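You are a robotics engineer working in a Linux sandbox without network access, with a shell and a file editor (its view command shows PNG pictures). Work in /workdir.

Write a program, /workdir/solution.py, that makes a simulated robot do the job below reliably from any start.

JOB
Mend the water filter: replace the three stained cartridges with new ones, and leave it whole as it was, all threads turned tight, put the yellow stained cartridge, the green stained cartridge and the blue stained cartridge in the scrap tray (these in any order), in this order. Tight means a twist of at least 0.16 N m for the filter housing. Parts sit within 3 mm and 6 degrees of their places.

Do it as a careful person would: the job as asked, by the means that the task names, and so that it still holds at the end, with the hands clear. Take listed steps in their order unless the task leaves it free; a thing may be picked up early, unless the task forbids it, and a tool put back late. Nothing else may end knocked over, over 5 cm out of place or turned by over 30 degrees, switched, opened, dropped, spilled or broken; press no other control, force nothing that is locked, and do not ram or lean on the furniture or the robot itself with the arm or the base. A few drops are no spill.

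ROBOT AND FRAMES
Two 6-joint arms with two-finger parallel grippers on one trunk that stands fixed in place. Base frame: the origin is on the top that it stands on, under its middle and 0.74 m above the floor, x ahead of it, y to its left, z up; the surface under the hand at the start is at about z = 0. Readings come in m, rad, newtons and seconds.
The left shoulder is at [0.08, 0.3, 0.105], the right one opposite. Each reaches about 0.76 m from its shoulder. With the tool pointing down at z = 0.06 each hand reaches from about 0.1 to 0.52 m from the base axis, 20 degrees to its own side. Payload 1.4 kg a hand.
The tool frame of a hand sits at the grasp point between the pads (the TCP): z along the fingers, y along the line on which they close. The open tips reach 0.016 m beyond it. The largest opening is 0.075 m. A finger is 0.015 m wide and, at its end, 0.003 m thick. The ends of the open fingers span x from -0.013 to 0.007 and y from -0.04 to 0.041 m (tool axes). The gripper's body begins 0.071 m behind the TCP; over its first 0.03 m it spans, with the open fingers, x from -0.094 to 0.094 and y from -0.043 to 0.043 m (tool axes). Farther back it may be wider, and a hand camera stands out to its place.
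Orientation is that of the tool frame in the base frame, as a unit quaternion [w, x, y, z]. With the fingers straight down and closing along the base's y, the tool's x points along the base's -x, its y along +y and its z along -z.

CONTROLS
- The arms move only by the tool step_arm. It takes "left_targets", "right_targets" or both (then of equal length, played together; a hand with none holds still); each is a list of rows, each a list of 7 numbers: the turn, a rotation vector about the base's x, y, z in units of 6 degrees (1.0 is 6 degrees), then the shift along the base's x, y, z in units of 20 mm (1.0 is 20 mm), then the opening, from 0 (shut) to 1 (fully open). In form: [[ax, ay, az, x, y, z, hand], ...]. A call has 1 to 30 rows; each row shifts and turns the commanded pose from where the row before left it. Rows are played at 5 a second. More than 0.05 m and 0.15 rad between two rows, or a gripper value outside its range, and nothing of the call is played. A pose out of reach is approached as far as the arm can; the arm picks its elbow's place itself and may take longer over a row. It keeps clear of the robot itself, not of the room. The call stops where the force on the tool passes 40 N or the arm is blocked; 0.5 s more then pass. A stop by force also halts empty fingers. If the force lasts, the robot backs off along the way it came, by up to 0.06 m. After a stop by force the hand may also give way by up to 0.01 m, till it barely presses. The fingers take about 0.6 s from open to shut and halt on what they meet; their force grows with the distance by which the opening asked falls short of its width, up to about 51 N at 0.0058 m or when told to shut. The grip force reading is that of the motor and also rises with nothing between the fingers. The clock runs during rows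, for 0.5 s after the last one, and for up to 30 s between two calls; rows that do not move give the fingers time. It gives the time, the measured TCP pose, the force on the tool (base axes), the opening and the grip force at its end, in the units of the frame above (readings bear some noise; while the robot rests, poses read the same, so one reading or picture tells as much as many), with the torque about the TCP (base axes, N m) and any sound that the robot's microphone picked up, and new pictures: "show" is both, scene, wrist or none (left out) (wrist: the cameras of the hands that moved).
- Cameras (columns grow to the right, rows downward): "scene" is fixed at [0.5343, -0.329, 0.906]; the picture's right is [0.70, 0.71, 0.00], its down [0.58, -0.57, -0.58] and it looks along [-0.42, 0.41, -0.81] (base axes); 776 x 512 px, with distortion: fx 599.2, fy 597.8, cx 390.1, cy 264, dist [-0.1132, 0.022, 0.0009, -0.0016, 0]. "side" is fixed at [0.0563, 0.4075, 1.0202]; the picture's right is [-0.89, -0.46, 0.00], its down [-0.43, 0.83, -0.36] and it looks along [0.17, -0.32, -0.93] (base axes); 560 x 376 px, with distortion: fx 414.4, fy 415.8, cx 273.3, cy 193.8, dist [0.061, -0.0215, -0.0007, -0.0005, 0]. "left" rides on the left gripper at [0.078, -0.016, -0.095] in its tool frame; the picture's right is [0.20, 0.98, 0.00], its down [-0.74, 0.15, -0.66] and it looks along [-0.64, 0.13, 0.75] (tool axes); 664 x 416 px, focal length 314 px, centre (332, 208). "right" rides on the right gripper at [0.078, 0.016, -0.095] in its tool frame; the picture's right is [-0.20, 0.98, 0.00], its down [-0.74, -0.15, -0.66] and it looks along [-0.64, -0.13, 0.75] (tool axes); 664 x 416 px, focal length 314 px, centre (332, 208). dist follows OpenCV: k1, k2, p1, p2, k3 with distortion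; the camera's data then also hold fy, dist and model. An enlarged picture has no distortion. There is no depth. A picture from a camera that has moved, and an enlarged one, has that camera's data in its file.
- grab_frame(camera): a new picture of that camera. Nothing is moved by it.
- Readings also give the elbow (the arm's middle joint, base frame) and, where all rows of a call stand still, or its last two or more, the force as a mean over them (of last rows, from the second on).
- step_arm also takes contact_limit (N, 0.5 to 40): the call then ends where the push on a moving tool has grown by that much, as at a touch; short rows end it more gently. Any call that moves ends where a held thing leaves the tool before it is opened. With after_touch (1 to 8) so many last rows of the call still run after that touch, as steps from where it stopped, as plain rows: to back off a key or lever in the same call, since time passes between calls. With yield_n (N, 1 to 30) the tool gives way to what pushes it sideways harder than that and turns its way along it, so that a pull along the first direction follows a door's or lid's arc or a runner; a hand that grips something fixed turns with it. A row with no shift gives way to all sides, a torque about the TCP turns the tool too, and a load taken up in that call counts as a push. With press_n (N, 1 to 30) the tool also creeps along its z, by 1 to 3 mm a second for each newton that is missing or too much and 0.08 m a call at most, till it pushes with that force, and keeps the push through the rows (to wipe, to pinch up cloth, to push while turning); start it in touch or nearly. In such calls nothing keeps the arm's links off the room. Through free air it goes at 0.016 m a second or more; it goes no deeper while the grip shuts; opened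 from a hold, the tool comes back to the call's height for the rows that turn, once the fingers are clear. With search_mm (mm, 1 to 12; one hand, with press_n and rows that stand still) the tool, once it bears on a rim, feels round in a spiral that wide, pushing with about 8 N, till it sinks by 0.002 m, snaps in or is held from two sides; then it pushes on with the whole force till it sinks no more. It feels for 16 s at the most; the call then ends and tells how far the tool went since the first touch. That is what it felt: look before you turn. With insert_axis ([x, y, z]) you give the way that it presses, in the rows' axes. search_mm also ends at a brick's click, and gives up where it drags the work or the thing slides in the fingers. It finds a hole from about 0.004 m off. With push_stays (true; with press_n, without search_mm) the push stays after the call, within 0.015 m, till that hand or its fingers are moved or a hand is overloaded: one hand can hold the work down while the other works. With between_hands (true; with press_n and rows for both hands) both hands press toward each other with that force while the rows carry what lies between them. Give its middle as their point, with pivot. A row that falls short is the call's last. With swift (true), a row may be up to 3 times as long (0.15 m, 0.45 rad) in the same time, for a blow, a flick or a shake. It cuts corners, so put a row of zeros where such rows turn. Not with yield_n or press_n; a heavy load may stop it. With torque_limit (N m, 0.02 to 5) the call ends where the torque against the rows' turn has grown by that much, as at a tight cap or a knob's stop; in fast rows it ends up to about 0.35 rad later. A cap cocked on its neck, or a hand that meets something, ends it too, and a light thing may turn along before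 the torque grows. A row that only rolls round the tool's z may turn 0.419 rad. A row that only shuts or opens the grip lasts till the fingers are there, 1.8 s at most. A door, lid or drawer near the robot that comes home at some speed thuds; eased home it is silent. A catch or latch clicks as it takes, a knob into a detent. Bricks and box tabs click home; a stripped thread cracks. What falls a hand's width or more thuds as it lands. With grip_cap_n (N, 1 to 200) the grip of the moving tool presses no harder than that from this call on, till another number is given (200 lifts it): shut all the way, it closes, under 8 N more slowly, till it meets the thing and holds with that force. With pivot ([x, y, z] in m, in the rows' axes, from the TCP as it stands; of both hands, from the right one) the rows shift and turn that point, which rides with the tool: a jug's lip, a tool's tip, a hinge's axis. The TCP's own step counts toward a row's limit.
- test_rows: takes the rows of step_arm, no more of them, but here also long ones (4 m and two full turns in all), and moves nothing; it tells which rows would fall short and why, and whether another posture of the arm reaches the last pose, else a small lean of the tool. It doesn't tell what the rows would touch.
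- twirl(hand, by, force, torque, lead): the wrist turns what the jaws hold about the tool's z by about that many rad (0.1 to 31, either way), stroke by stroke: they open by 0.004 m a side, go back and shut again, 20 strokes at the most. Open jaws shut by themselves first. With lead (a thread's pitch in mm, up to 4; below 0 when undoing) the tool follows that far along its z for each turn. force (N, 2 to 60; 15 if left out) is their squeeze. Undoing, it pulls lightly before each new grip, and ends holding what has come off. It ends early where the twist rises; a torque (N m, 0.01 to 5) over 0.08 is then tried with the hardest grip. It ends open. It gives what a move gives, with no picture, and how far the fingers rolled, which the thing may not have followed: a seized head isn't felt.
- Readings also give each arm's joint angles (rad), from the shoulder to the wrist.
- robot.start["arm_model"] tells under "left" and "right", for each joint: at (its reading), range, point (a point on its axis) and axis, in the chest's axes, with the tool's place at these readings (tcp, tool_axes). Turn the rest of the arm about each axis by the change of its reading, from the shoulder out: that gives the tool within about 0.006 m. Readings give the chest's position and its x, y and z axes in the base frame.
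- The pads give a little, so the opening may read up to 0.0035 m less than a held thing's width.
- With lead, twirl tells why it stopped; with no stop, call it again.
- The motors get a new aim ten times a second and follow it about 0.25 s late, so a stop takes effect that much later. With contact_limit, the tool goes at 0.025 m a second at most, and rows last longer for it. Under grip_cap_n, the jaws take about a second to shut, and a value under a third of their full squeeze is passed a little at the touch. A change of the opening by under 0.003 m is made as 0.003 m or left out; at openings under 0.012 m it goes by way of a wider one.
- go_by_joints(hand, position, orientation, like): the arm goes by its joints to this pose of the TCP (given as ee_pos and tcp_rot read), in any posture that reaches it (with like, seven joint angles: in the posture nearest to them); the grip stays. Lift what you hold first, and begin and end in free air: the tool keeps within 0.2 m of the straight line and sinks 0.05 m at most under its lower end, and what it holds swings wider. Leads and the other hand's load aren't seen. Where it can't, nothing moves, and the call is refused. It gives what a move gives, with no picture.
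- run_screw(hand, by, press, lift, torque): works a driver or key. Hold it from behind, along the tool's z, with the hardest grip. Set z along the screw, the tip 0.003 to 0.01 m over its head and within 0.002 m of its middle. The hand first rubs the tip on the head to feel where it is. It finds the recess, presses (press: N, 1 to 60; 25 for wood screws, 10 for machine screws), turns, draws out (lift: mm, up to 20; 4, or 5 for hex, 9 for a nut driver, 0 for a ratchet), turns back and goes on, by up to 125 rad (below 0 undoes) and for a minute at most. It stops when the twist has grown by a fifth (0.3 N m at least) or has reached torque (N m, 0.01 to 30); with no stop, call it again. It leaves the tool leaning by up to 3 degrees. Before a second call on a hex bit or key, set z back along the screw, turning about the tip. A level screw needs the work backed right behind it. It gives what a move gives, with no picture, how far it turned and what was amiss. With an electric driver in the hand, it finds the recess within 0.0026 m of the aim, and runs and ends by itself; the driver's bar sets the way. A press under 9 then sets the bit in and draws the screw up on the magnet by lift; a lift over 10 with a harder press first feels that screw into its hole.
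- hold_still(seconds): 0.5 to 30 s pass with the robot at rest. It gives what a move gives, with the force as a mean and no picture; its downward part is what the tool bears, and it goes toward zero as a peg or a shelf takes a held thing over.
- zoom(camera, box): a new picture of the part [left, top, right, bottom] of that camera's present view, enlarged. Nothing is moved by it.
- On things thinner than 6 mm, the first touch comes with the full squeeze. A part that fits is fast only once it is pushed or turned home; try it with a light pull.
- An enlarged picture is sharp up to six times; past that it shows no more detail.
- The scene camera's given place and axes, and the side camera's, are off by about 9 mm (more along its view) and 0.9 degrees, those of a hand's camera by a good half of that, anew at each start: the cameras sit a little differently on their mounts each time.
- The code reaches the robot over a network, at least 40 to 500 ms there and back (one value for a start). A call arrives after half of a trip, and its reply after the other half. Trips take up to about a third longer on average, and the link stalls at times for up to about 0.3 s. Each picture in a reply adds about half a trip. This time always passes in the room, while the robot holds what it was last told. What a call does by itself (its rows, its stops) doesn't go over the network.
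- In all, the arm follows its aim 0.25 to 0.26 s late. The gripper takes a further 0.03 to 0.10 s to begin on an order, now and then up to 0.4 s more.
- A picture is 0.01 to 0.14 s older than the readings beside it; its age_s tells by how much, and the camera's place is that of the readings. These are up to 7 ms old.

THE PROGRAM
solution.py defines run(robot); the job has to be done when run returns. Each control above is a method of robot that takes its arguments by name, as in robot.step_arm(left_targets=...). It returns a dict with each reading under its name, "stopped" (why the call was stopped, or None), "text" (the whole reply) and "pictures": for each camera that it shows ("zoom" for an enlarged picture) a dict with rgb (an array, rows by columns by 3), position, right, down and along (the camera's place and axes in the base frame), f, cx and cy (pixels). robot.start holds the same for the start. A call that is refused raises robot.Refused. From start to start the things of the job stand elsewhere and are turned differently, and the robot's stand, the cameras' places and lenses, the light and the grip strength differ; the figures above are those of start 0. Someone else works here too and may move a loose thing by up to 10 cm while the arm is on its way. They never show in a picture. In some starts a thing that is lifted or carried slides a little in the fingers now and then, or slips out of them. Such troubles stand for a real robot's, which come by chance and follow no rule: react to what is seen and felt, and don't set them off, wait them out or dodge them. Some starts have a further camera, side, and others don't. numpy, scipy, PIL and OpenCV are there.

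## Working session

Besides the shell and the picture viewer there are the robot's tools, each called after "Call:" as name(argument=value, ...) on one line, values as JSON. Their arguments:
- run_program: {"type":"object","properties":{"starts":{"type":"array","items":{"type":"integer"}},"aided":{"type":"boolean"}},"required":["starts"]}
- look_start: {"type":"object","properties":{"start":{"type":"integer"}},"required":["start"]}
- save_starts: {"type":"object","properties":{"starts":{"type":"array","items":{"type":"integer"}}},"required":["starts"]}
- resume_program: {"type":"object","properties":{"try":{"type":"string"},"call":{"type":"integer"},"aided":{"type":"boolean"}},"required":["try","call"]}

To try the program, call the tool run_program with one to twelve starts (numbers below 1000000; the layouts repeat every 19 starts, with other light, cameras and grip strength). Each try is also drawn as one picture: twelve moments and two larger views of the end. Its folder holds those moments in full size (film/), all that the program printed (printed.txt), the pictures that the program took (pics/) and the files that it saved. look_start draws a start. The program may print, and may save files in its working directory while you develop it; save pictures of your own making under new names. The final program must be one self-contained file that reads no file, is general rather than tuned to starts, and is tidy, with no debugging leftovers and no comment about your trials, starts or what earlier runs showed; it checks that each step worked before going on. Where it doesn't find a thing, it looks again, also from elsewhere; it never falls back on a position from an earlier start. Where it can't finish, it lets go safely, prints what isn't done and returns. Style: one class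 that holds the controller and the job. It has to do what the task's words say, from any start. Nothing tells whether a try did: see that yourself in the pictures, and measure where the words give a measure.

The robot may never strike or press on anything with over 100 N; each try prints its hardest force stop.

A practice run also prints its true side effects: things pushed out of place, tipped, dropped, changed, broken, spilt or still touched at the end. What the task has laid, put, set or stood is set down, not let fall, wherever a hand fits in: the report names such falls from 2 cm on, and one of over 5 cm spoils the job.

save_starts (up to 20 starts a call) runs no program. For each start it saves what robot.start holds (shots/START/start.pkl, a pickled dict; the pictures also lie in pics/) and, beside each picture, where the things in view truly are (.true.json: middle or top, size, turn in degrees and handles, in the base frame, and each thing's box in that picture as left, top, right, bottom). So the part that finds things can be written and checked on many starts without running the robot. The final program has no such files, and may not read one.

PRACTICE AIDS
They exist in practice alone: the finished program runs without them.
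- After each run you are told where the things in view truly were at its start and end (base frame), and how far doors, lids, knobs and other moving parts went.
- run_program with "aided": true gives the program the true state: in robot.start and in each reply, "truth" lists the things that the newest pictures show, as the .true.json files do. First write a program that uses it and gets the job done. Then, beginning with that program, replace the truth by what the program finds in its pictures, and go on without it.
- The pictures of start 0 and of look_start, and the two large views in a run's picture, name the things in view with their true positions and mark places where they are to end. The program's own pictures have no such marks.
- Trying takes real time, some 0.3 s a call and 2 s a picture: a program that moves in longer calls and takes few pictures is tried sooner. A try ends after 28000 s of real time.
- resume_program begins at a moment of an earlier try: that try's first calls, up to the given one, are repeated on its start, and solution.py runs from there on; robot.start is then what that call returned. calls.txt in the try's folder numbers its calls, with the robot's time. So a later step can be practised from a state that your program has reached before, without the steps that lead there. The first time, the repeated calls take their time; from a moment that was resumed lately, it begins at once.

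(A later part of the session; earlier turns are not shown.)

View /workdir/runs/039_start84/film.png

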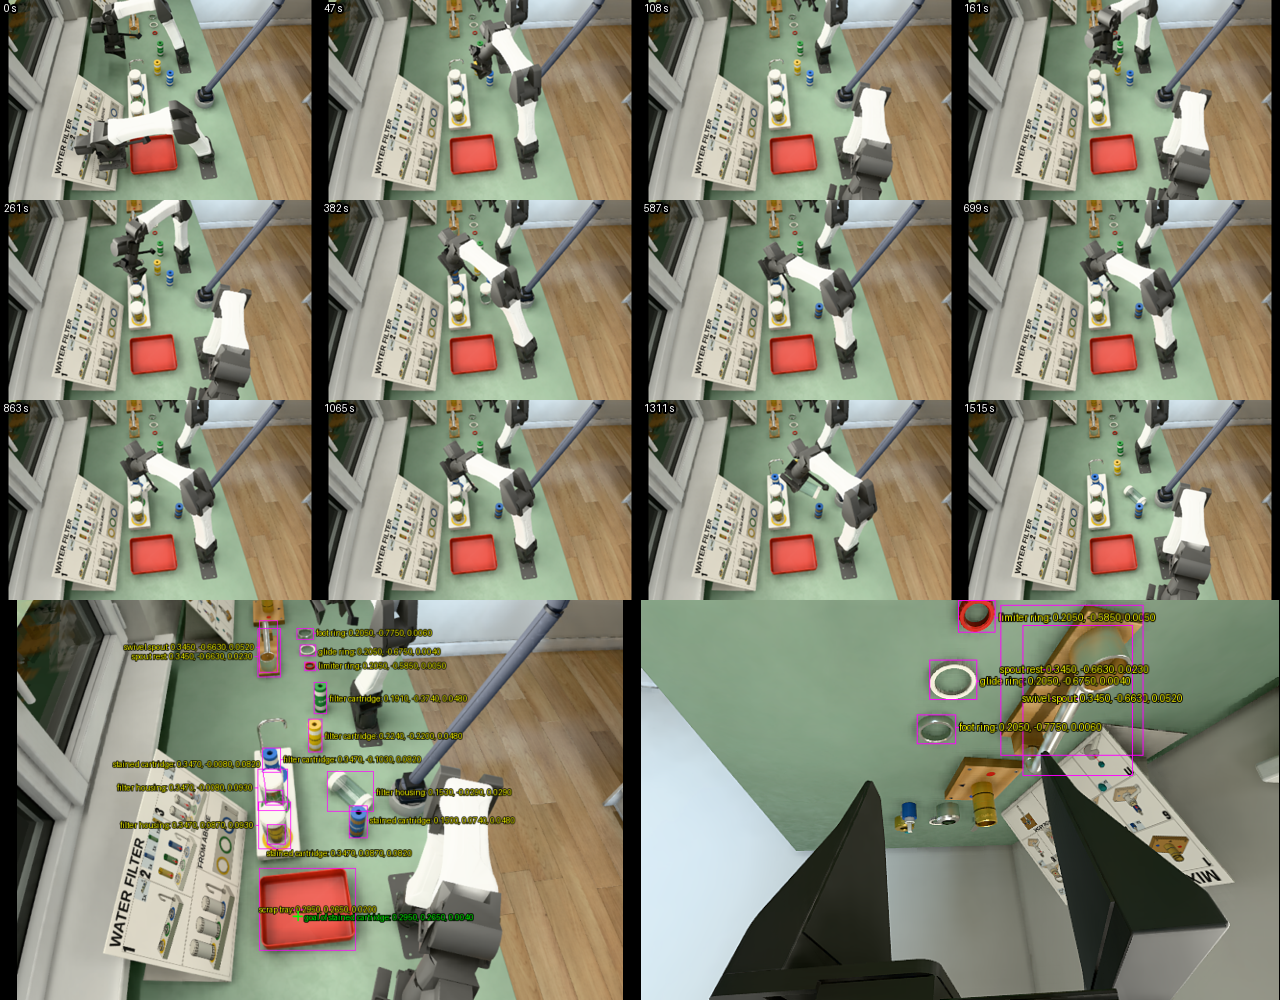

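```bash
cd /workdir && sed -n 223,400p runs/039_start84/log.txt | cut -c1-210
```

```text
 180 ---- t=398 real=660 cpu=27
 180 > transfer the new blue cartridge station
 180  = plan (0.43,left,part[36.5  0.  63.2],part[ 349.8 -104.5   34. ])
 180  > pick left the new blue cartridge part[36.5  0.  63.2]
 180   > seek left the new blue cartridge .
 181    travel l [ 156.1 -103.4  145.2] az -66 tilt 21 e=[1.4 0.8 2.8] clr 27
 182     fit n1 w0 edges 101 share 0.81 score 1.00 d=[2.4 2.1 0.9] cam [-0.  -0.  -0.2] [ 0. -0. -0.]
 182     findings [(0.81, [168.0, -140.0, 50.0])]
 182     = the new blue cartridge table seated False foot [ 168.3 -139.9    2.2] tilt 0.1 hd 49 TRUE [ 164. -136.   48.] tilt 0 yaw 55.0 d=[ 4.4 -3.8  1.7]
 182    = the new blue cartridge table seated False foot [ 168.3 -139.9    2.2] tilt 0.1 hd 49 TRUE [ 164. -136.   48.] tilt 0 yaw 55.0 d=[ 4.4 -3.8  1.7]
 183   travel l [ 168.4 -139.8  130.2] az -71 tilt 30 e=[-0.2 -0.8 -1.4] clr 23
 184    fit n1 w0 edges 50 share 0.66 score 1.00 d=[-0.7 -0.8  0. ] cam [ 0.   0.1 -1.3] [0.1 0.  0. ]
 184   = check [-0.7 -0.8  0. ]  TRUE [ 164. -136.   48.] tilt 0 yaw 55.0 d=[ 3.7 -4.6  1.7]
 186   line l [ 167.7 -140.6   75.2] e=[ 0.9  0.9 -0.3] er=[-0.  -0.2  0.3] F=[-0.3  1.1  3. ] M=[ 6. -3. 10.] gap=55.7 gf=0
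 187   = grip F=[-1.7  3.   2.5] M=[9. 0. 9.] gap=35.8 gf=32
 188   line l [ 168.4 -139.8  135.2] e=[ 3.4  3.4 -6.2] er=[0.9 0.  0.2] F=[-0.3  0.2 -3.5] M=[-11.   5.  -2.] gap=35.8 gf=32
 188  > insert left
 189   travel l [294.7  31.6 195.5] az -19 tilt 16 e=[ 2.3  1.8 -3.4] clr 30
 190    fit n1 w0 edges 76 share 0.80 score 0.73 d=[-1.2 -1.4  2.6] cam [ 0. -0. -0.] [ 0. -0. -0.]
 190   = load None grip [-0.3  0.1 -3.8] tilt 29.1 1.2 TRUE [286.  35. 173.] tilt 14 yaw 107.0 d=[ 4.6  0.2 -1.9]
 190    fit n5 w0 edges 203 share 0.82 score 0.98 d=[-0.5  1.4  0. ] cam [ 0.  -0.1  1. ] [-0.1 -0.1  0. ]
 190   = filter True [349.9  -8.1  34. ] 89.7
 191   travel l [ 350.1 -104.5  163.5] az -60 tilt 29 e=[-4.5 -1.7 -1.5] clr 31
 193    line l [ 350.1 -104.5  128.5] e=[-0.6 -0.2 -1.3] er=[ 0.5  0.1 -0.3] F=[ 4.2 -8.4  2. ] M=[10.  2.  6.] gap=35.8 gf=32
 194     fit n1 w0 edges 72 share 0.75 score 0.73 d=[ 0.   0.2 -0.3] cam [-0. -0.  0.] [-0.  0. -0.]
 194    = load None grip [-0.5  0.2 -3.3] tilt 29.6 1.3 TRUE [ 345. -102.  105.] tilt 2 yaw 62.0 d=[ 4.1 -1.8 -0.1]
 194     fit n3 w0 edges 23 share 0.92 score 0.92 d=[-0.3 -2.2  0. ] cam [ 0.   0.1 -0. ] [0. 0. 0.]
 194    = filter True [349.6 -10.3  34. ] 89.7
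 195    line l [ 349.4 -106.4  128.9] e=[ 0.1  0.6 -1.2] er=[0.1 0.1 0.2] F=[ 4.5 -6.5  2.3] M=[10.  1.  6.] gap=35.8 gf=31
 196     fit n1 w0 edges 72 share 0.76 score 0.74 d=[-0.  -0.  -0.1] cam [-0. -0.  0.] [ 0. -0. -0.]
 196    = load None grip [-0.7  0.3 -3.1] tilt 29.8 1.4 TRUE [ 345. -103.  106.] tilt 1 yaw 63.0 d=[ 4.2 -2.  -0.8]
 196     fit n3 w0 edges 24 share 0.92 score 0.88 d=[ 0.2 -0.1  0. ] cam [-0.  0.  0.] [ 0. -0. -0.]
 196    = filter True [349.7 -10.5  34. ] 89.7
 196   = lined up [-0.2  0.7 23.7]
 197   line l [ 349.4 -106.4  113. ] e=[-0.4  0.7 -1.3] er=[ 0.   0.3 -0. ] F=[ 4.5 -7.6  1.1] M=[8. 3. 5.] gap=35.8 gf=32
 198   line l [ 349.4 -106.4  102. ] e=[-0.7  0.6  0.8] er=[-0.1  0.1 -0.1] F=[ 3.8 -7.8  2. ] M=[ 1. 11.  5.] gap=35.8 gf=32
 199   line l [ 349.4 -106.4   98. ] e=[-0.8  0.8  5. ] er=[-0.4 -0.1 -0.1] F=[ 2.9 -7.5  3.1] M=[ 8. 14.  5.] gap=35.8 gf=32
 199   > release left rec part[ 349.2 -105.5   34. ] station
 201    line l [ 349.4 -106.4  164. ] e=[3.1 0.8 3.3] er=[-0.3 -0.6  0.1] F=[-5.2  7.1 -5.1] M=[-10.   2.   1.] gap=55.8 gf=0
 201    > seek left the new blue cartridge .
 202     travel l [264.7  39.5 170.9] az -58 tilt 8 e=[-1.9  1.7 -2.2] clr 21
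 203       fit n5 w0 edges 285 share 0.86 score 0.99 d=[-1.8 -1.1  0. ] cam [0.1 0.  0.2] [0.2 0.  0. ]
 203      = filter True [348.  -11.6  34. ] 89.6
 203      fit n1 w0 edges 75 share 0.82 score 0.98 d=[ 1.2 -0.8  1.3] cam [-0.1  0.  -0. ] [ 0.  0. -0.]
 203     = the new blue cartridge station seated True foot [ 347.8 -106.5   34.3] tilt 0.4 hd 111 off [0.4 0.  0.3] TRUE [ 346. -103.   82.] tilt 0 yaw 62.0 d=[ 1.6 -3.2 -0.2]
 203 ---- t=442 real=727 cpu=30
 203 > transfer the housing of the blue station station
 203  = plan (0.69,left,part[67.5  0.  80.4],part[ 347.4 -106.6   40.3])
 203  > pick left the housing of the blue station part[67.5  0.  80.4]
 203   > seek left the housing of the blue station .
 204    travel l [168.8   8.9 146. ] az -61 tilt 24 e=[-0.2 -0.4  6.6] clr 25
 205     fit n1 w0 edges 90 share 0.80 score 0.92 d=[-1.1  2.5 -0.7] cam [ 0.  -0.   0.2] [ 0.1 -0.1 -0. ]
 205     findings [(0.74, [203.0, -31.0, 61.0])]
 205     = the housing of the blue station table seated False foot [203.2 -31.4   2.2] tilt 0.1 hd 77 TRUE [200. -27.  59.] tilt 0 yaw 77.0 d=[ 3.2 -4.3  2.2]
 205    = the housing of the blue station table seated False foot [203.2 -31.4   2.2] tilt 0.1 hd 77 TRUE [200. -27.  59.] tilt 0 yaw 77.0 d=[ 3.2 -4.3  2.2]
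 206   travel l [203.2 -31.1 162.2] az -44 tilt 40 e=[ 0.3 -0.5 -3.4] clr 31
 207    fit n1 w0 edges 41 share 0.75 score 0.78 d=[0.5 1.1 0. ] cam [-0.  -0.1 -0.1] [-0.  0. -0.]
 207   = check [0.5 1.1 0. ]  TRUE [200. -27.  59.] tilt 0 yaw 77.0 d=[ 3.7 -3.2  2.2]
 209   line l [203.8 -30.1 107.2] e=[-0.4  0.1  0.1] er=[ 0.1  0.  -0.1] F=[-1.5 -0.3  1.6] M=[4. 1. 8.] gap=74.8 gf=0
 210   = grip F=[-2.4  0.6  3.3] M=[15.  2.  4.] gap=56.9 gf=27
 211   line l [203.2 -31.2 167.2] e=[-1.5  2.8  1.4] er=[-0.1  0.   0.1] F=[ 1.7  0.  -3. ] M=[ -6.   0. -13.] gap=56.9 gf=27
 211  > insert left
 212   travel l [265.5 -41.8 184.8] az -14 tilt 28 e=[0.4 1.8 0.2] clr 36
 213    fit n1 w0 edges 55 share 0.85 score 1.00 d=[-1.8  0.1  2.5] cam [-0. -0. -0.] [ 0.  0. -0.]
 213   = load None grip [ 0.1  0.2 -2.3] tilt 40.8 0.2 TRUE [252. -38. 141.] tilt 12 yaw 107.0 d=[2.9 0.6 1.1]
 213    fit n5 w0 edges 267 share 0.86 score 0.99 d=[2.5 2.8 0. ] cam [-0.1 -0.1 -0.7] [-0.1 -0.  -0. ]
 213   = filter True [350.   -8.8  34. ] 89.9
 214   travel l [ 350.4 -105.3  244.4] az -60 tilt 41 e=[ 0.5  1.8 -0.3] clr 12
 217    line l [ 350.4 -105.3  154.3] e=[ 0.1 -0.2  0.8] er=[-0.2 -0.  -0.3] F=[ 2.8 -5.9  1.6] M=[5. 4. 9.] gap=56.9 gf=27
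 218     fit n1 w0 edges 44 share 0.67 score 1.00 d=[ 0.1 -1.8 -0.1] cam [-0. -0.  0.] [ 0. -0. -0.]
 218    = load None grip [-0.3  0.3 -1.7] tilt 40.3 0.7 TRUE [ 346. -104.  111.] tilt 1 yaw 60.0 d=[ 4.2 -0.9 -0.3]
 218     fit n3 w0 edges 0 share 0.00 score 0.00 d=[0. 0. 0.] cam [0. 0. 0.] [0. 0. 0.]
 218    = filter False [350.   -8.8  34. ] 89.9
 221    line l [ 350.  -104.7  154.5] e=[-0.2 -0.5 -0.6] er=[ 0.  -0.1 -0.1] F=[ 3.5 -5.4  1.5] M=[ 7.  3. 10.] gap=56.9 gf=26
 222     fit n1 w0 edges 46 share 0.69 score 0.94 d=[-0.7 -0.6  1.1] cam [ 0.  0. -0.] [ 0. -0.  0.]
 222    = load None grip [ 0.4 -0.3 -3.8] tilt 39.2 0.8 TRUE [ 346. -103.  110.] tilt 1 yaw 60.0 d=[ 2.5 -0.8  0.5]
 222     fit n3 w0 edges 0 share 0.00 score 0.00 d=[0. 0. 0.] cam [0. 0. 0.] [0. 0. 0.]
 222    = filter False [350.   -8.8  34. ] 89.9
 224    line l [ 351.5 -106.   153.3] e=[-0.5 -0.4 -0.3] er=[-0.  -0.   0.3] F=[ 2.7 -6.4  2.3] M=[6. 2. 7.] gap=56.9 gf=26
 225     fit n1 w0 edges 40 share 0.62 score 0.90 d=[-1.8  1.8  2. ] cam [ 0.  0. -0.] [ 0. -0.  0.]
 225    = load None grip [ 2.5 -1.  -8. ] tilt 38.2 0.8 TRUE [ 347. -103.  110.] tilt 1 yaw 61.0 d=[-0.   1.5  1.7]
 225     fit n3 w0 edges 0 share 0.00 score 0.00 d=[0. 0. 0.] cam [0. 0. 0.] [0. 0. 0.]
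 225    = filter False [350.   -8.8  34. ] 89.9
 226    line l [ 354.2 -109.3  151.3] e=[0.9 0.3 0.7] er=[-0.3  0.1 -0.3] F=[ 4.8 -6.7  1.1] M=[5. 6. 5.] gap=56.9 gf=26
 227     fit n1 w0 edges 37 share 0.58 score 0.90 d=[-2.5  2.2  2.4] cam [ 0.  0. -0.] [ 0. -0.  0.]
 227    = load None grip [  4.9  -1.8 -13. ] tilt 37.1 0.9 TRUE [ 349. -105.  108.] tilt 2 yaw 60.0 d=[-1.1  5.1  5.1]
 227     fit n3 w0 edges 0 share 0.00 score 0.00 d=[0. 0. 0.] cam [0. 0. 0.] [0. 0. 0.]
 227    = filter False [350.   -8.8  34. ] 89.9
 227   = lined up [-1.6  2.5 13.8]
 228   line l [ 357.4 -113.1  132.6] e=[ 2.4 -9.  16.2] er=[-2.6 -1.2 -0.2] F=[-2.2  2.6  3.9] M=[  3.  25. -10.] gap=56.9 gf=27
 228   > wiggle left . .
 230   line l [ 357.4 -113.1  158.6] e=[-3.3  1.5 -0.6] er=[0.3 0.6 0. ] F=[-3.8  5.7 -4.4] M=[-15.   3.   3.] gap=56.9 gf=27
 234    line l [ 357.4 -113.1  148.6] e=[ 2.6 -6.1  2.2] er=[-1.  -0.5 -0. ] F=[ 3.9 -6.7  3.7] M=[14.  9.  8.] gap=56.8 gf=26
 235     fit n1 w0 edges 33 share 0.53 score 0.61 d=[-2.2  2.3  1. ] cam [ 0.  0. -0.] [ 0. -0.  0.]
 235     fit n1 w1 edges 23 share 0.35 score 0.41 d=[-0.1  3.6 -4.5] cam [-0. -0.  0.] [-0.  0. -0.]
 235     fit n1 w1 edges 15 share 0.23 score 0.90 d=[-1.1 -1.9 -3.3] cam [0. 0. 0.] [ 0. -0.  0.]
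 235    = load None grip [  3.4  -2.3 -13. ] tilt 39.5 1.1 TRUE [ 353. -109.  107.] tilt 8 yaw 60.0 d=[-1.9  0.4  6.1]
 235     fit n3 w0 edges 0 share 0.00 score 0.00 d=[0. 0. 0.] cam [0. 0. 0.] [0. 0. 0.]
 235    = filter False [350.   -8.8  34. ] 89.9
 239    line l [ 357.4 -112.1  148.1] e=[ 1.1 -1.7  2. ] er=[-0.5 -0.3 -0.1] F=[ 2.5 -5.5  5. ] M=[ 9. 11.  8.] gap=56.8 gf=26
 240     fit n1 w0 edges 37 share 0.60 score 0.31 d=[-2.1  2.3 -2.3] cam [0. 0. 0.] [-0. -0.  0.]
 240     fit n1 w1 edges 27 share 0.42 score 0.69 d=[ 8.3 -8.5 14.7] cam [-0. -0. -0.] [ 0.  0. -0.]
 240     fit n1 w1 edges 28 share 0.43 score 0.69 d=[ 9.8 -9.7 14. ] cam [ 0.  0. -0.] [-0.  0.  0.]
 240    = load None grip [  3.4  -2.3 -13. ] tilt 39.5 1.1 TRUE [ 352. -107.  107.] tilt 6 yaw 60.0 d=[-1.3  1.9  5. ]
 240     fit n3 w0 edges 0 share 0.00 score 0.00 d=[0. 0. 0.] cam [0. 0. 0.] [0. 0. 0.]
 240    = filter False [350.   -8.8  34. ] 89.9
 241    line l [ 357.4 -112.1  148.1] e=[-0.1 -0.2  1.7] er=[-0.2 -0.   0.2] F=[ 2.4 -5.2  4.9] M=[10. 15.  7.] gap=56.8 gf=26
 242     fit n1 w0 edges 36 share 0.58 score 0.31 d=[-1.2  0.1 -2.3] cam [0. 0. 0.] [-0. -0.  0.]
 242     fit n1 w1 edges 35 share 0.47 score 0.65 d=[ 9.1 -9.4 13. ] cam [-0.  0. -0.] [ 0.  0. -0.]
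 242     fit n1 w1 edges 25 share 0.38 score 0.69 d=[ 9.2 -9.3 14.4] cam [-0.  0. -0.] [ 0.  0. -0.]
 242    = load None grip [-17.8  -1.8 -12.2] tilt 41.8 -0.5 TRUE [ 352. -106.  107.] tilt 6 yaw 60.0 d=[  6.6 -10.   17.7]
 242     fit n3 w0 edges 0 share 0.00 score 0.00 d=[0. 0. 0.] cam [0. 0. 0.] [0. 0. 0.]
 242    = filter False [350.   -8.8  34. ] 89.9
 246    line l [348.7 -98.5 135. ] e=[  8.9 -21.3  17.1] er=[-4.4 -2.3 -0.4] F=[-0.8 -3.5 13.2] M=[14. 18. 16.] gap=56.8 gf=26
 247     fit n1 w0 edges 9 share 0.13 score 0.41 d=[ 1.  -4.  -0.9] cam [0. 0. 0.] [ 0. -0.  0.]
 247     fit n1 w1 edges 23 share 0.25 score 0.96 d=[ 19.4 -20.8  16.8] cam [-0. -0. -0.] [ 0.  0. -0.]
 247     fit n1 w1 edges 24 share 0.25 score 1.00 d=[ 27.6 -29.7   4. ] cam [-0. -0. -0.] [-0.  0. -0.]
 247    = load None grip [-17.8  -1.8 -12.2] tilt 41.8 -0.5 TRUE [ 347. -105.  108.] tilt 10 yaw 59.0 d=[  9.4 -15.6  18.9]
 247     fit n3 w0 edges 0 share 0.00 score 0.00 d=[0. 0. 0.] cam [0. 0. 0.] [0. 0. 0.]
 247    = filter False [350.   -8.8  34. ] 89.9
 247   = lined up [  8.9 -21.3  27.8]
 248   line l [348.7 -98.5 119. ] e=[ 14.1 -29.3  32.1] er=[-6.6 -3.8 -0.8] F=[-2.9 -2.  14.1] M=[10. 21. 16.] gap=56.8 gf=26
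 248   > wiggle left . .
 250   line l [348.7 -98.5 145. ] e=[  8.9 -15.4   5.4] er=[-2.9 -0.7  0.3] F=[-4.1  3.3 -1.9] M=[-24.  -6.  -2.] gap=56.8 gf=26
 254    line l [348.7 -98.5 135. ] e=[ 11.7 -22.2  14.2] er=[-4.4 -2.7 -0.6] F=[-1.5 -2.7 11.5] M=[10. 16. 18.] gap=56.8 gf=25
 255     fit n1 w0 edges 10 share 0.15 score 0.34 d=[ 0.5 -4.8  0.5] cam [ 0.  0. -0.] [ 0. -0.  0.]
 255     fit n1 w1 edges 22 share 0.25 score 1.00 d=[ 20.8 -23.6  13. ] cam [-0.  0. -0.] [-0.  0. -0.]
 255     fit n1 w1 edges 26 share 0.29 score 0.98 d=[ 24.6 -27.6   8. ] cam [-0.  0. -0.] [-0.  0. -0.]
 255    = load None grip [-17.8  -1.8 -12.2] tilt 41.8 -0.5 TRUE [ 348. -106.  109.] tilt 11 yaw 57.0 d=[ 10.8 -15.4  15. ]
 255     fit n3 w0 edges 0 share 0.00 score 0.00 d=[0. 0. 0.] cam [0. 0. 0.] [0. 0. 0.]
 255    = filter False [350.   -8.8  34. ] 89.9
 259    line l [348.7 -98.5 135. ] e=[  9.3 -18.3  12.5] er=[-3.7 -1.9 -0.2] F=[-1.2 -2.5 11.2] M=[11. 20. 21.] gap=56.8 gf=26
 260     fit n1 w0 edges 8 share 0.13 score 0.58 d=[ 0.6  4.5 -0.1] cam [-0. -0.  0.] [-0.  0. -0.]
 260     fit n1 w1 edges 14 share 0.19 score 0.64 d=[-0.7 -1.7  7.4] cam [ 0.  0. -0.] [ 0. -0.  0.]
 260     fit n1 w1 edges 24 share 0.26 score 0.99 d=[ 27.  -32.8   9.5] cam [-0. -0. -0.] [ 0.  0. -0.]
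 260    = load None grip [-17.8  -1.8 -12.2] tilt 41.8 -0.5 TRUE [ 347. -104.  108.] tilt 9 yaw 57.0 d=[ 10.3 -14.2  14.4]
 260     fit n3 w0 edges 0 share 0.00 score 0.00 d=[0. 0. 0.] cam [0. 0. 0.] [0. 0. 0.]
 260    = filter False [350.   -8.8  34. ] 89.9
 264    line l [348.7 -98.5 135. ] e=[  4.6 -13.   10.5] er=[-2.9 -1.3 -1. ] F=[-2.2 -1.1 10.7] M=[ 4. 10.  9.] gap=56.6 gf=24
 265     fit n1 w0 edges 12 share 0.19 score 0.33 d=[-0.   3.4 -0.7] cam [-0. -0.  0.] [-0.  0. -0.]
 265     fit n1 w1 edges 16 share 0.26 score 0.69 d=[-0.3  4.   5.3] cam [-0. -0. -0.] [-0.  0. -0.]
 265     fit n1 w1 edges 12 share 0.16 score 0.63 d=[  6.3 -14.8   2.3] cam [-0.  0. -0.] [ 0. -0. -0.]
 265    = load None grip [-17.8  -1.8 -12.2] tilt 41.8 -0.5 TRUE [ 345. -101.  107.] tilt 5 yaw 56.0 d=[  8.2 -12.8  13.4]
 265     fit n3 w0 edges 0 share 0.00 score 0.00 d=[0. 0. 0.] cam [0. 0. 0.] [0. 0. 0.]
 265    = filter False [350.   -8.8  34. ] 89.9
 269    line l [348.7 -98.5 135. ] e=[  5.2 -13.6   9.1] er=[-2.8 -1.6 -0.9] F=[-1.9 -1.  11.2] M=[ 6. 10.  9.] gap=56.2 gf=22
 270     fit n1 w0 edges 12 share 0.19 score 0.38 d=[-1.2  5.8 -1.4] cam [-0. -0.  0.] [-0.  0. -0.]
 270     fit n1 w1 edges 10 share 0.13 score 0.63 d=[  5.5 -13.7   3.8] cam [ 0.  0. -0.] [ 0. -0.  0.]
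 270     fit n1 w1 edges 13 share 0.17 score 0.67 d=[  6.4 -15.1   4.9] cam [ 0.  0. -0.] [ 0. -0.  0.]
 270    = load None grip [-17.8  -1.8 -12.2] tilt 41.8 -0.5 TRUE [ 345. -101.  107.] tilt 5 yaw 56.0 d=[  8.4 -13.5  12. ]
 270     fit n3 w0 edges 0 share 0.00 score 0.00 d=[0. 0. 0.] cam [0. 0. 0.] [0. 0. 0.]
 270    = filter False [350.   -8.8  34. ] 89.9
 270   = lined up [  5.2 -13.6  19.8]
 271   line l [348.7 -98.5 119. ] e=[ 13.3 -27.5  25.7] er=[-6.1 -2.9 -0.4] F=[-0.7 -1.6 11.1] M=[10.  6. -2.] gap=56.0 gf=21
 271   > wiggle left . .
 273   line l [348.7 -98.5 145. ] e=[  6.5 -10.8  -2.4] er=[-1.1 -1.4 -1.2] F=[-2.5  3.9 -2.3] M=[-24.  -2.   3.] gap=56.2 gf=22
 274   line l [ 350.4 -105.3  244.3] e=[  1.7   3.  -13.7] er=[1.2 1.2 0.6] F=[-3.8  5.8 -6.1] M=[-11.  -4.  -6.] gap=56.2 gf=22
 274 PRINT Setback: the housing of the blue station does not go on its station.
 274 > free_hands
 275 ---- t=593 real=977 cpu=36
 275 > transfer the housing of the blue station station
 275  = plan (0.04,left,part[52.1 -0.8 66.1],part[ 349.9 -103.8   40.3])
 275  > park the housing of the blue station station
 277   = plan (0.73,left,part[52.1 -0.8 66.1],part[ 200. -100.    0.])
 277   > pick left the housing of the blue station part[52.1 -0.8 66.1]
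 277   > set_down left part[ 200. -100.    0.] table
 278     travel l [198.7 -94.7 144. ] az -60 tilt 42 e=[  1.1  18.4 -26.5] clr 60
 278     FAR F=[ 1.8 -5.   0.6] M=[ 2.  0. 10.] gap=56.0 gf=21 q [1.27 0.09 1.83 0.6  1.78 0.18] cmd [1.28 0.06 1.83 0.57 1.76 0.16] route [[0.92, 0.57, 0.72, 1.17, 1.51, -0.06], [1.06, 0.25, 0.99, 0.94, 1.62, 
right_finger_force: 0.0
right_joint angles: [-1.143, -0.328, 0.0, 1.684, 1.363, 1.588, 0.021]
right_elbow: [0.033, -0.2409, 0.3551]
left joints allow a turn about the tool's z of: [2.269, -1.92]
chest position: [-0.0, 0.0001, 0.1051]
chest axes: [[1.0, 0.0, 0.0], [0.0, 1.0, 0.0], [0.0, 0.0, 1.0]]
 278 PRINT Setback: the left arm met something on its way.
 278 > free_hands
 279 ---- t=600 real=987 cpu=38
 279 > transfer the housing of the blue station station
```

```bash
cd /workdir && python dev/mo.py /tmp/m.png 2 1 runs/039_start84/fits/0213_0.jpg runs/039_start84/fits/0218_0.jpg runs/039_start84/fits/0222_0.jpg runs/039_start84/fits/0225_0.jpg runs/039_start84/fits/0227_0.jpg runs/039_start84/fits/0235_0.jpg; sed -n 1,330p src/b_vision.py
```

```text
# ---------------------------------------------------------------- shapes

def cartridge_bands(colour, pleats):
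    """Bands are (radius, low, high, colour), measured along the axis from the foot."""
    cuts = (0, .011, .027, .068, .084, CARTRIDGE_LENGTH)
    return [(CARTRIDGE_RADIUS, cuts[i], cuts[i + 1], (colour, pleats)[i % 2]) for i in range(5)]


HOUSING_BANDS = [(HOUSING_RADIUS, 0, .016, 'white'), (HOUSING_RADIUS, .0977, .115, 'white'),
                 (.0263, .115, HOUSING_LENGTH, 'white')]


def part(bands, foot, axis=UP):
    return Record(bands=bands, foot=np.array(foot, float), axis=np.array(axis, float))


def ring(colour, foot):
    return part([(.0373, 0, 0, colour)], foot)


def whole_filter(centre, row):
    feet = [centre + k * STATION_PITCH * heading(row) for k in (-1, 0, 1)]
    return [*map(ring, COLOURS, feet), *(part(HOUSING_BANDS, foot) for foot in feet)]


def filter_place(parts):
    """The middle station and the heading of the row, from parts that begin with the rings."""
    first, centre, last = (item.foot for item in parts[:3])
    return centre, np.arctan2(*(last - first)[1::-1])


def middle(item):
    return item.foot + item.axis * item.bands[-1][2] / 2


def centred(bands, centre, axis):
    return part(bands, centre - axis * bands[-1][2] / 2, axis)


def upright(item):
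    return item.axis[2] > .99


def carried(item, place, axes):
    """A part given in the axes of a frame, in the axes that the frame is given in."""
    return part(item.bands, place + axes @ item.foot, axes @ item.axis)


def seen_from(item, place, axes):
    return carried(item, -place @ axes, axes.T)


def finger_parts(gap):
    bands = [(.006, 0, .015, 'dark'), (.012, .015, .04, 'dark'), (.022, .04, .1, 'dark')]
    return [part(bands, [0, s * (gap / 2 + .003), .016], unit(np.array([-.1, s * .15, -1])))
            for s in (-1, 1)]


def link_parts(side, q, model):
    """Upper arm, forearm and hand."""
    place, _, joints = true_pose(side, q, model)
    points = [joints[0], joints[1] + .05 * UP, joints[2], place]
    return [part([(.045, 0, np.linalg.norm(end - start), 'white')], start, unit(end - start))
            for start, end in zip(points, points[1:])]


def circle(item, eye, radius, heights, angles):
    """Points round a part; the angles count from the side that faces the eye."""
    offset = eye - item.foot
    near = unit(offset - (offset @ item.axis) * item.axis)
    radial = np.outer(np.cos(angles), near) + np.outer(np.sin(angles), np.cross(item.axis, near))
    return (item.foot + radius * radial[:, None] + np.outer(heights, item.axis)).reshape(-1, 3)


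def hidden(points, eye, parts):
    """Which points lie behind a band of one of the parts."""
    bands = np.array([(*item.foot, *item.axis, *band[:3]) for item in parts
                      for band in item.bands if band[2] > band[1]]).reshape(-1, 9)
    foot, axis, (radius, low, high) = bands[:, :3], bands[:, 3:6], bands[:, 6:].T
    sight = eye - points
    height, rise = points @ axis.T - (foot * axis).sum(1), sight @ axis.T + 1e-9
    a = (sight * sight).sum(-1)[..., None] - rise ** 2 + 1e-12
    b = (points * sight).sum(-1)[..., None] - sight @ foot.T - height * rise
    c = (points * points).sum(-1)[..., None] - 2 * points @ foot.T + (foot * foot).sum(1)
    square = b * b - a * (c - height ** 2 - (radius - .0006) ** 2)
    root = np.sqrt(np.maximum(square, 0))
    ends = (low + .0003 - height) / rise, (high - .0003 - height) / rise
    enter = np.maximum(np.maximum((-b - root) / a, np.minimum(*ends)), 0)
    leave = np.minimum(np.minimum((-b + root) / a, np.maximum(*ends)), 1)
    return ((square > 0) & (enter < leave)).any(-1)


def outlines(eye, item):
    """The edges of a part as (points, tangents, outward directions, colour inside, outside)."""
    axis, found = item.axis, []
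    level = (eye - item.foot) @ axis
    distance = np.linalg.norm(eye - item.foot - level * axis)

    def arc(radius, height, first, last, outward, inside, outside):
        angles = np.linspace(first, last, int((last - first) * radius / .0035) + 2)
        points = circle(item, eye, radius, [height], angles)
        radial = (points - item.foot - height * axis) / radius
        found.append((points, np.cross(axis, radial),
                      radial if outward is None else 0 * radial + outward, inside, outside))

    for i, (radius, low, high, colour) in enumerate(item.bands):
        if high == low:
            arc(radius, low, 0, 6.2, None, colour, 'pale')
            continue
        limb = np.arccos(min(radius / max(distance, 1e-3), .9))
        for angle in (-limb, limb) if high - low > .008 and colour == item.bands[0][3] else ():
            heights = np.linspace(low + .002, high - .002, int((high - low) / .003))
            points = circle(item, eye, radius, heights, [angle])
            found.append((points, 0 * points + axis,
                          unit(points - item.foot - np.outer(heights, axis)), colour, None))
        for height, sign in ((low, -1), (high, 1)):
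            beyond = item.bands[i + sign] if 0 <= i + sign < len(item.bands) else None
            if beyond and height in beyond[1:3]:
                if colour in COLOURS:
                    arc(radius, height, .25 - limb, limb - .25, sign * axis, colour, beyond[3])
            elif (level - height) * sign < 0:
                arc(radius, height, .25 - limb, limb - .25, sign * axis, colour, None)
            else:
                arc(radius, height, limb + .15, 2 * np.pi - limb - .15, None, colour, None)
    return found


def probes(eye, item):
    """Groups of (points, colour, wanted, apparent width): where a colour shows, or must not."""
    around = partial(circle, item, eye)
    steep = unit(eye - middle(item)) @ item.axis
    radius, _, length, colour = item.bands[-1]
    if not length:
        angles = np.linspace(-2.4, 2.4, 13)
        return [(around(radius - .004, [0], angles), colour, True, .008),
                (around(radius + .006, [0], angles), 'pale', True, .008)]
    groups, beside = [], []
    for size, low, high, shade in item.bands:
        if high - low > .008:
            heights = np.linspace(low, high, 8)[[1, 6]] if high - low > .03 else [(low + high) / 2]
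            groups.append((around(size, heights, np.linspace(-.9, .9, 5)), shade, True,
                           (high - low) * np.sqrt(1 - steep ** 2)))
            if shade == colour:
                beside.append(around(size + .007, heights, [-1.5, 1.5]))
    end = [length if steep > 0 else 0]
    face = abs(unit(eye - item.foot - end[0] * item.axis) @ item.axis)
    if colour != 'white':
        groups.append((around(.002, end, np.arange(3) * 2.1), 'dark', True, .01 * face))
    if colour != 'white' or steep > 0:
        groups.append((around(.72 * radius, end, np.arange(7) * .9), colour, True, radius * face))
    if colour == 'white':
        beside.append(around(radius, [.04, .06, .08], [-1.1, 1.1]))
    if colour == 'white' and not upright(item):
        through, width = around(.02, end, [-.6, -.45, .45, .6]), .06 * (face - .38)
        groups.append((through, colour, steep > 0, width))
        groups += [(through, 'table', False, width)] if steep > 0 else []
    if colour != 'white' or middle(item)[2] < HOUSING_LENGTH / 2 + TRAY_FLOOR:
        beyond = around(radius + .009, end, np.linspace(1.8, 4.5, 6))
        groups += [(np.vstack(beside), colour, False, .01), (beyond, colour, False, .01 * face)]
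    if colour == 'white' and item.foot[2] < TRAY_FLOOR and upright(item):
        groups += [(around(.038, [0], first + np.arange(5) * .4), 'table', True, .01)
                   for first in (-2.8, -.8, 1.2)]
        groups.append((around(.003, [.016], np.arange(3) * 2.1), 'table', True, .04 * (steep - .6)))
    return groups


# ---------------------------------------------------------------- pictures

def likeness(rgb, colour):
    """From 0 to 1: how well each pixel fits the colour. The table is a pale green."""
    hsv = cv2.cvtColor(np.float32(rgb).reshape(-1, 1, 3) / 255, cv2.COLOR_RGB2HSV)
    hue, saturation, value = np.moveaxis(hsv.reshape(rgb.shape), -1, 0)
    greenness = rgb @ [-1.5, 3, -1.5] / (rgb.sum(-1) + 1)
    if colour == 'white':
        return ramp(saturation, .28, .16) * ramp(value, .22, .4) * ramp(greenness, .17, .11)
    if colour == 'pale':
        return ramp(saturation, .38, .24) * ramp(value, .22, .36)
    if colour == 'table':
        return ramp(greenness, .07, .12) * ramp(greenness, .45, .32)
    if colour == 'dark':
        return ramp(value, .5, .3)
    centre, half, least = HUES[colour]
    vivid = np.maximum(ramp(saturation, least - .06, least + .06),
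                       ramp(saturation, .22, .32) * ramp(saturation + 2 * value, 1.5, 1.7))
    if colour == 'green':
        vivid = np.maximum(vivid * ramp(greenness, .22, .3), ramp(greenness, .32, .42))
    if colour == 'brown':
        vivid = ramp(saturation, .22, .32) * ramp(saturation, .92, .8) * ramp(value, .85, .7)
    return (ramp(np.abs((hue - centre + 180) % 360 - 180), half + 6, half) * vivid
            * ramp(value, .08, .16))


def make_view(picture, doubt, name):
    u, _, v = np.linalg.svd(np.column_stack([picture[k] for k in ('right', 'down', 'along')]))
    return Record(rgb=np.float32(picture['rgb']), eye=np.array(picture['position'], float),
                  axes=u @ v, focal=np.array([picture['f'], picture.get('fy', picture['f'])]),
                  centre=np.array([picture['cx'], picture['cy']]) - .5, doubt=doubt,
                  lens=np.array(picture.get('dist', np.zeros(5)), float),
                  name=name, maps={}, blinds=[])


def project(view, points):
    local = (points - view.eye) @ view.axes
    x, y = np.moveaxis(np.clip(local[..., :2] / np.maximum(local[..., 2:], 1e-6), -9, 9), -1, 0)
    if view.lens.any():
        k1, k2, p1, p2, k3 = view.lens
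        r2 = np.minimum(x * x + y * y, 1)
        radial = 1 + r2 * (k1 + r2 * (k2 + r2 * k3))
        x, y = (x * radial + 2 * p1 * x * y + p2 * (r2 + 2 * x * x),
                y * radial + p1 * (r2 + 2 * y * y) + 2 * p2 * x * y)
    return np.stack([x, y], -1) * view.focal + view.centre


def inside(view, pixels, border=1):
    return ((pixels > border) & (pixels < np.array(view.rgb.shape[1::-1]) - 1 - border)).all(-1)


def sample(image, pixels):
    flat, values = np.float32(pixels).reshape(1, -1, 2), [image[0, :0]]
    values += [cv2.remap(image, flat[:, i:i + 30000], None, cv2.INTER_LINEAR,
                         borderMode=cv2.BORDER_REPLICATE)[0] for i in range(0, flat.shape[1], 30000)]
    return np.concatenate(values).reshape(pixels.shape[:-1] + image.shape[2:])


def shows(view, colour, points):
    """How well the colour shows at the points; 0 outside the picture."""
    if colour not in view.maps:
        view.maps[colour] = np.float32(likeness(view.rgb, colour))
    pixels = project(view, points)
    return sample(view.maps[colour], pixels) * inside(view, pixels)


def visible(view, groups, blinds):
    """The probes that nothing hides, each group with its weight in place of its width."""
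    points = np.vstack([group[0] for group in groups])
    free = np.split(~hidden(points, view.eye, [*blinds, *view.blinds]),
                    np.cumsum([len(group[0]) for group in groups])[:-1])
    scale = view.focal[0] / np.linalg.norm(view.eye - points.mean(0))
    return [(points[mask], colour, wanted, ramp(width * scale, 1, 5))
            for (points, colour, wanted, width), mask in zip(groups, free) if mask.sum() > 1]


def part_probes(view, parts, others=()):
    groups = [group for item in parts for group in probes(view.eye, item)]
    return visible(view, groups, [*parts, *others])


def agreement(view, groups, place=lambda points: points):
    """From 0 to 1, for each way of placing the probes: how well they fit the picture."""
    logs, weights, wanted_weights = 0, 1e-6, 0
    for points, colour, wanted, weight in groups:
        points = place(points)
        seen = inside(view, project(view, points)).mean(-1)
        share = shows(view, colour, points).mean(-1) / np.maximum(seen, 1e-6)
        weight = weight * np.minimum(2 * seen, 1)
        logs = logs + weight * np.log(.08 + .92 * np.clip(share if wanted else 1 - share, 0, 1))
        weights, wanted_weights = weights + weight, wanted_weights + wanted * weight
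    return np.exp(logs / weights) * ramp(wanted_weights, .5, 1.8)


def match(view, groups_at, places):
    """Agreement at each of the places, with the probes that groups_at makes for a place nearby."""
    scores, cells = np.zeros(len(places)), np.round(places / .08)
    for cell in np.unique(cells, axis=0):
        members = (cells == cell).all(1)
        centre = places[members].mean(0)
        shifts = (places[members] - centre)[:, None]
        scores[members] = agreement(view, groups_at(centre), lambda points: points + shifts)
    return scores


def exposure(view, item, others):
    """A factor below 1 for a part that is partly hidden, since its colours then prove less."""
    points = np.vstack([group[0] for group in probes(view.eye, item)])
    free = inside(view, project(view, points)) & ~hidden(points, view.eye, [*others, *view.blinds])
    return .4 + .6 * ramp(free.mean(), .2, .9)


def changes(rgb, earlier):
    """From 0 to 1: where a picture differs from an earlier one."""
    ratio = np.log((cv2.GaussianBlur(rgb, (0, 0), 1.5) + 20)
                   / (cv2.GaussianBlur(earlier, (0, 0), 1.5) + 20))
    return np.float32(ramp(np.abs(ratio - np.median(ratio, (0, 1))).max(-1), .1, .25))


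def sightings(view, bands, centres, axis, others, changed):
    """The best few (score, part) for a thing along the axis with its middle at any centre."""
    ends = [centres + sign * (bands[-1][2] / 2 - .006) * axis for sign in (-1, 1)]
    centres = centres[np.maximum(*(shows(view, bands[0][3], end) * sample(changed, project(view, end))
                                   for end in ends)) > .3]
    scores = match(view, lambda at: part_probes(view, [centred(bands, at, axis)], others), centres)
    found = []
    while len(found) < 8 and scores.max(initial=0) > .45:
        item = centred(bands, centres[scores.argmax()], axis)
        found.append((scores.max() * exposure(view, item, others), item))
        scores[np.linalg.norm(centres - middle(item), axis=1) < .03] = 0
    return found


def sight_filter(view):
    """The best (score, foot of the middle station, heading of the row) in a picture."""
    step = .004
    feet = grid(TABLE_MIDDLE + DECK * UP, TABLE_HALF, step)
    shape = tuple(len(np.unique(feet[:, k])) for k in (0, 1))
    maps = []
    for colour in COLOURS:
        def groups_at(foot):
            return part_probes(view, [ring(colour, foot), part(HOUSING_BANDS, foot)])

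        rim = feet[:, None] + .033 * heading(SPINS[::2])
        likely = shows(view, colour, rim).sum(1) > 1
        scores = np.zeros(len(feet), np.float32)
        scores[likely] = match(view, groups_at, feet[likely])
        maps.append(np.log(.15 + cv2.dilate(scores.reshape(shape), np.ones((2, 2)))))
    best = (0, None, None)
    for angle in np.arange(0, 360, 2) * DEG:
        shift = np.round(STATION_PITCH / step * heading(angle)[:2]).astype(int)
        total = sum(np.roll(scores, shift * (1 - k), (0, 1)) for k, scores in enumerate(maps))
        if np.exp(total.max() / 3) - .15 > best[0]:
            best = (np.exp(total.max() / 3) - .15, feet[total.argmax()], angle)
    return best


def sight_tray(view, others, expected=None):
    """The (overlap, centre, heading) of the tray that best covers what is red in a picture."""
    floor = grid(TABLE_MIDDLE, np.add(TABLE_HALF, .15), .006)
    floor = floor[inside(view, project(view, floor))]
    floor = floor[~hidden(floor, view.eye, [*others, *view.blinds])]
```

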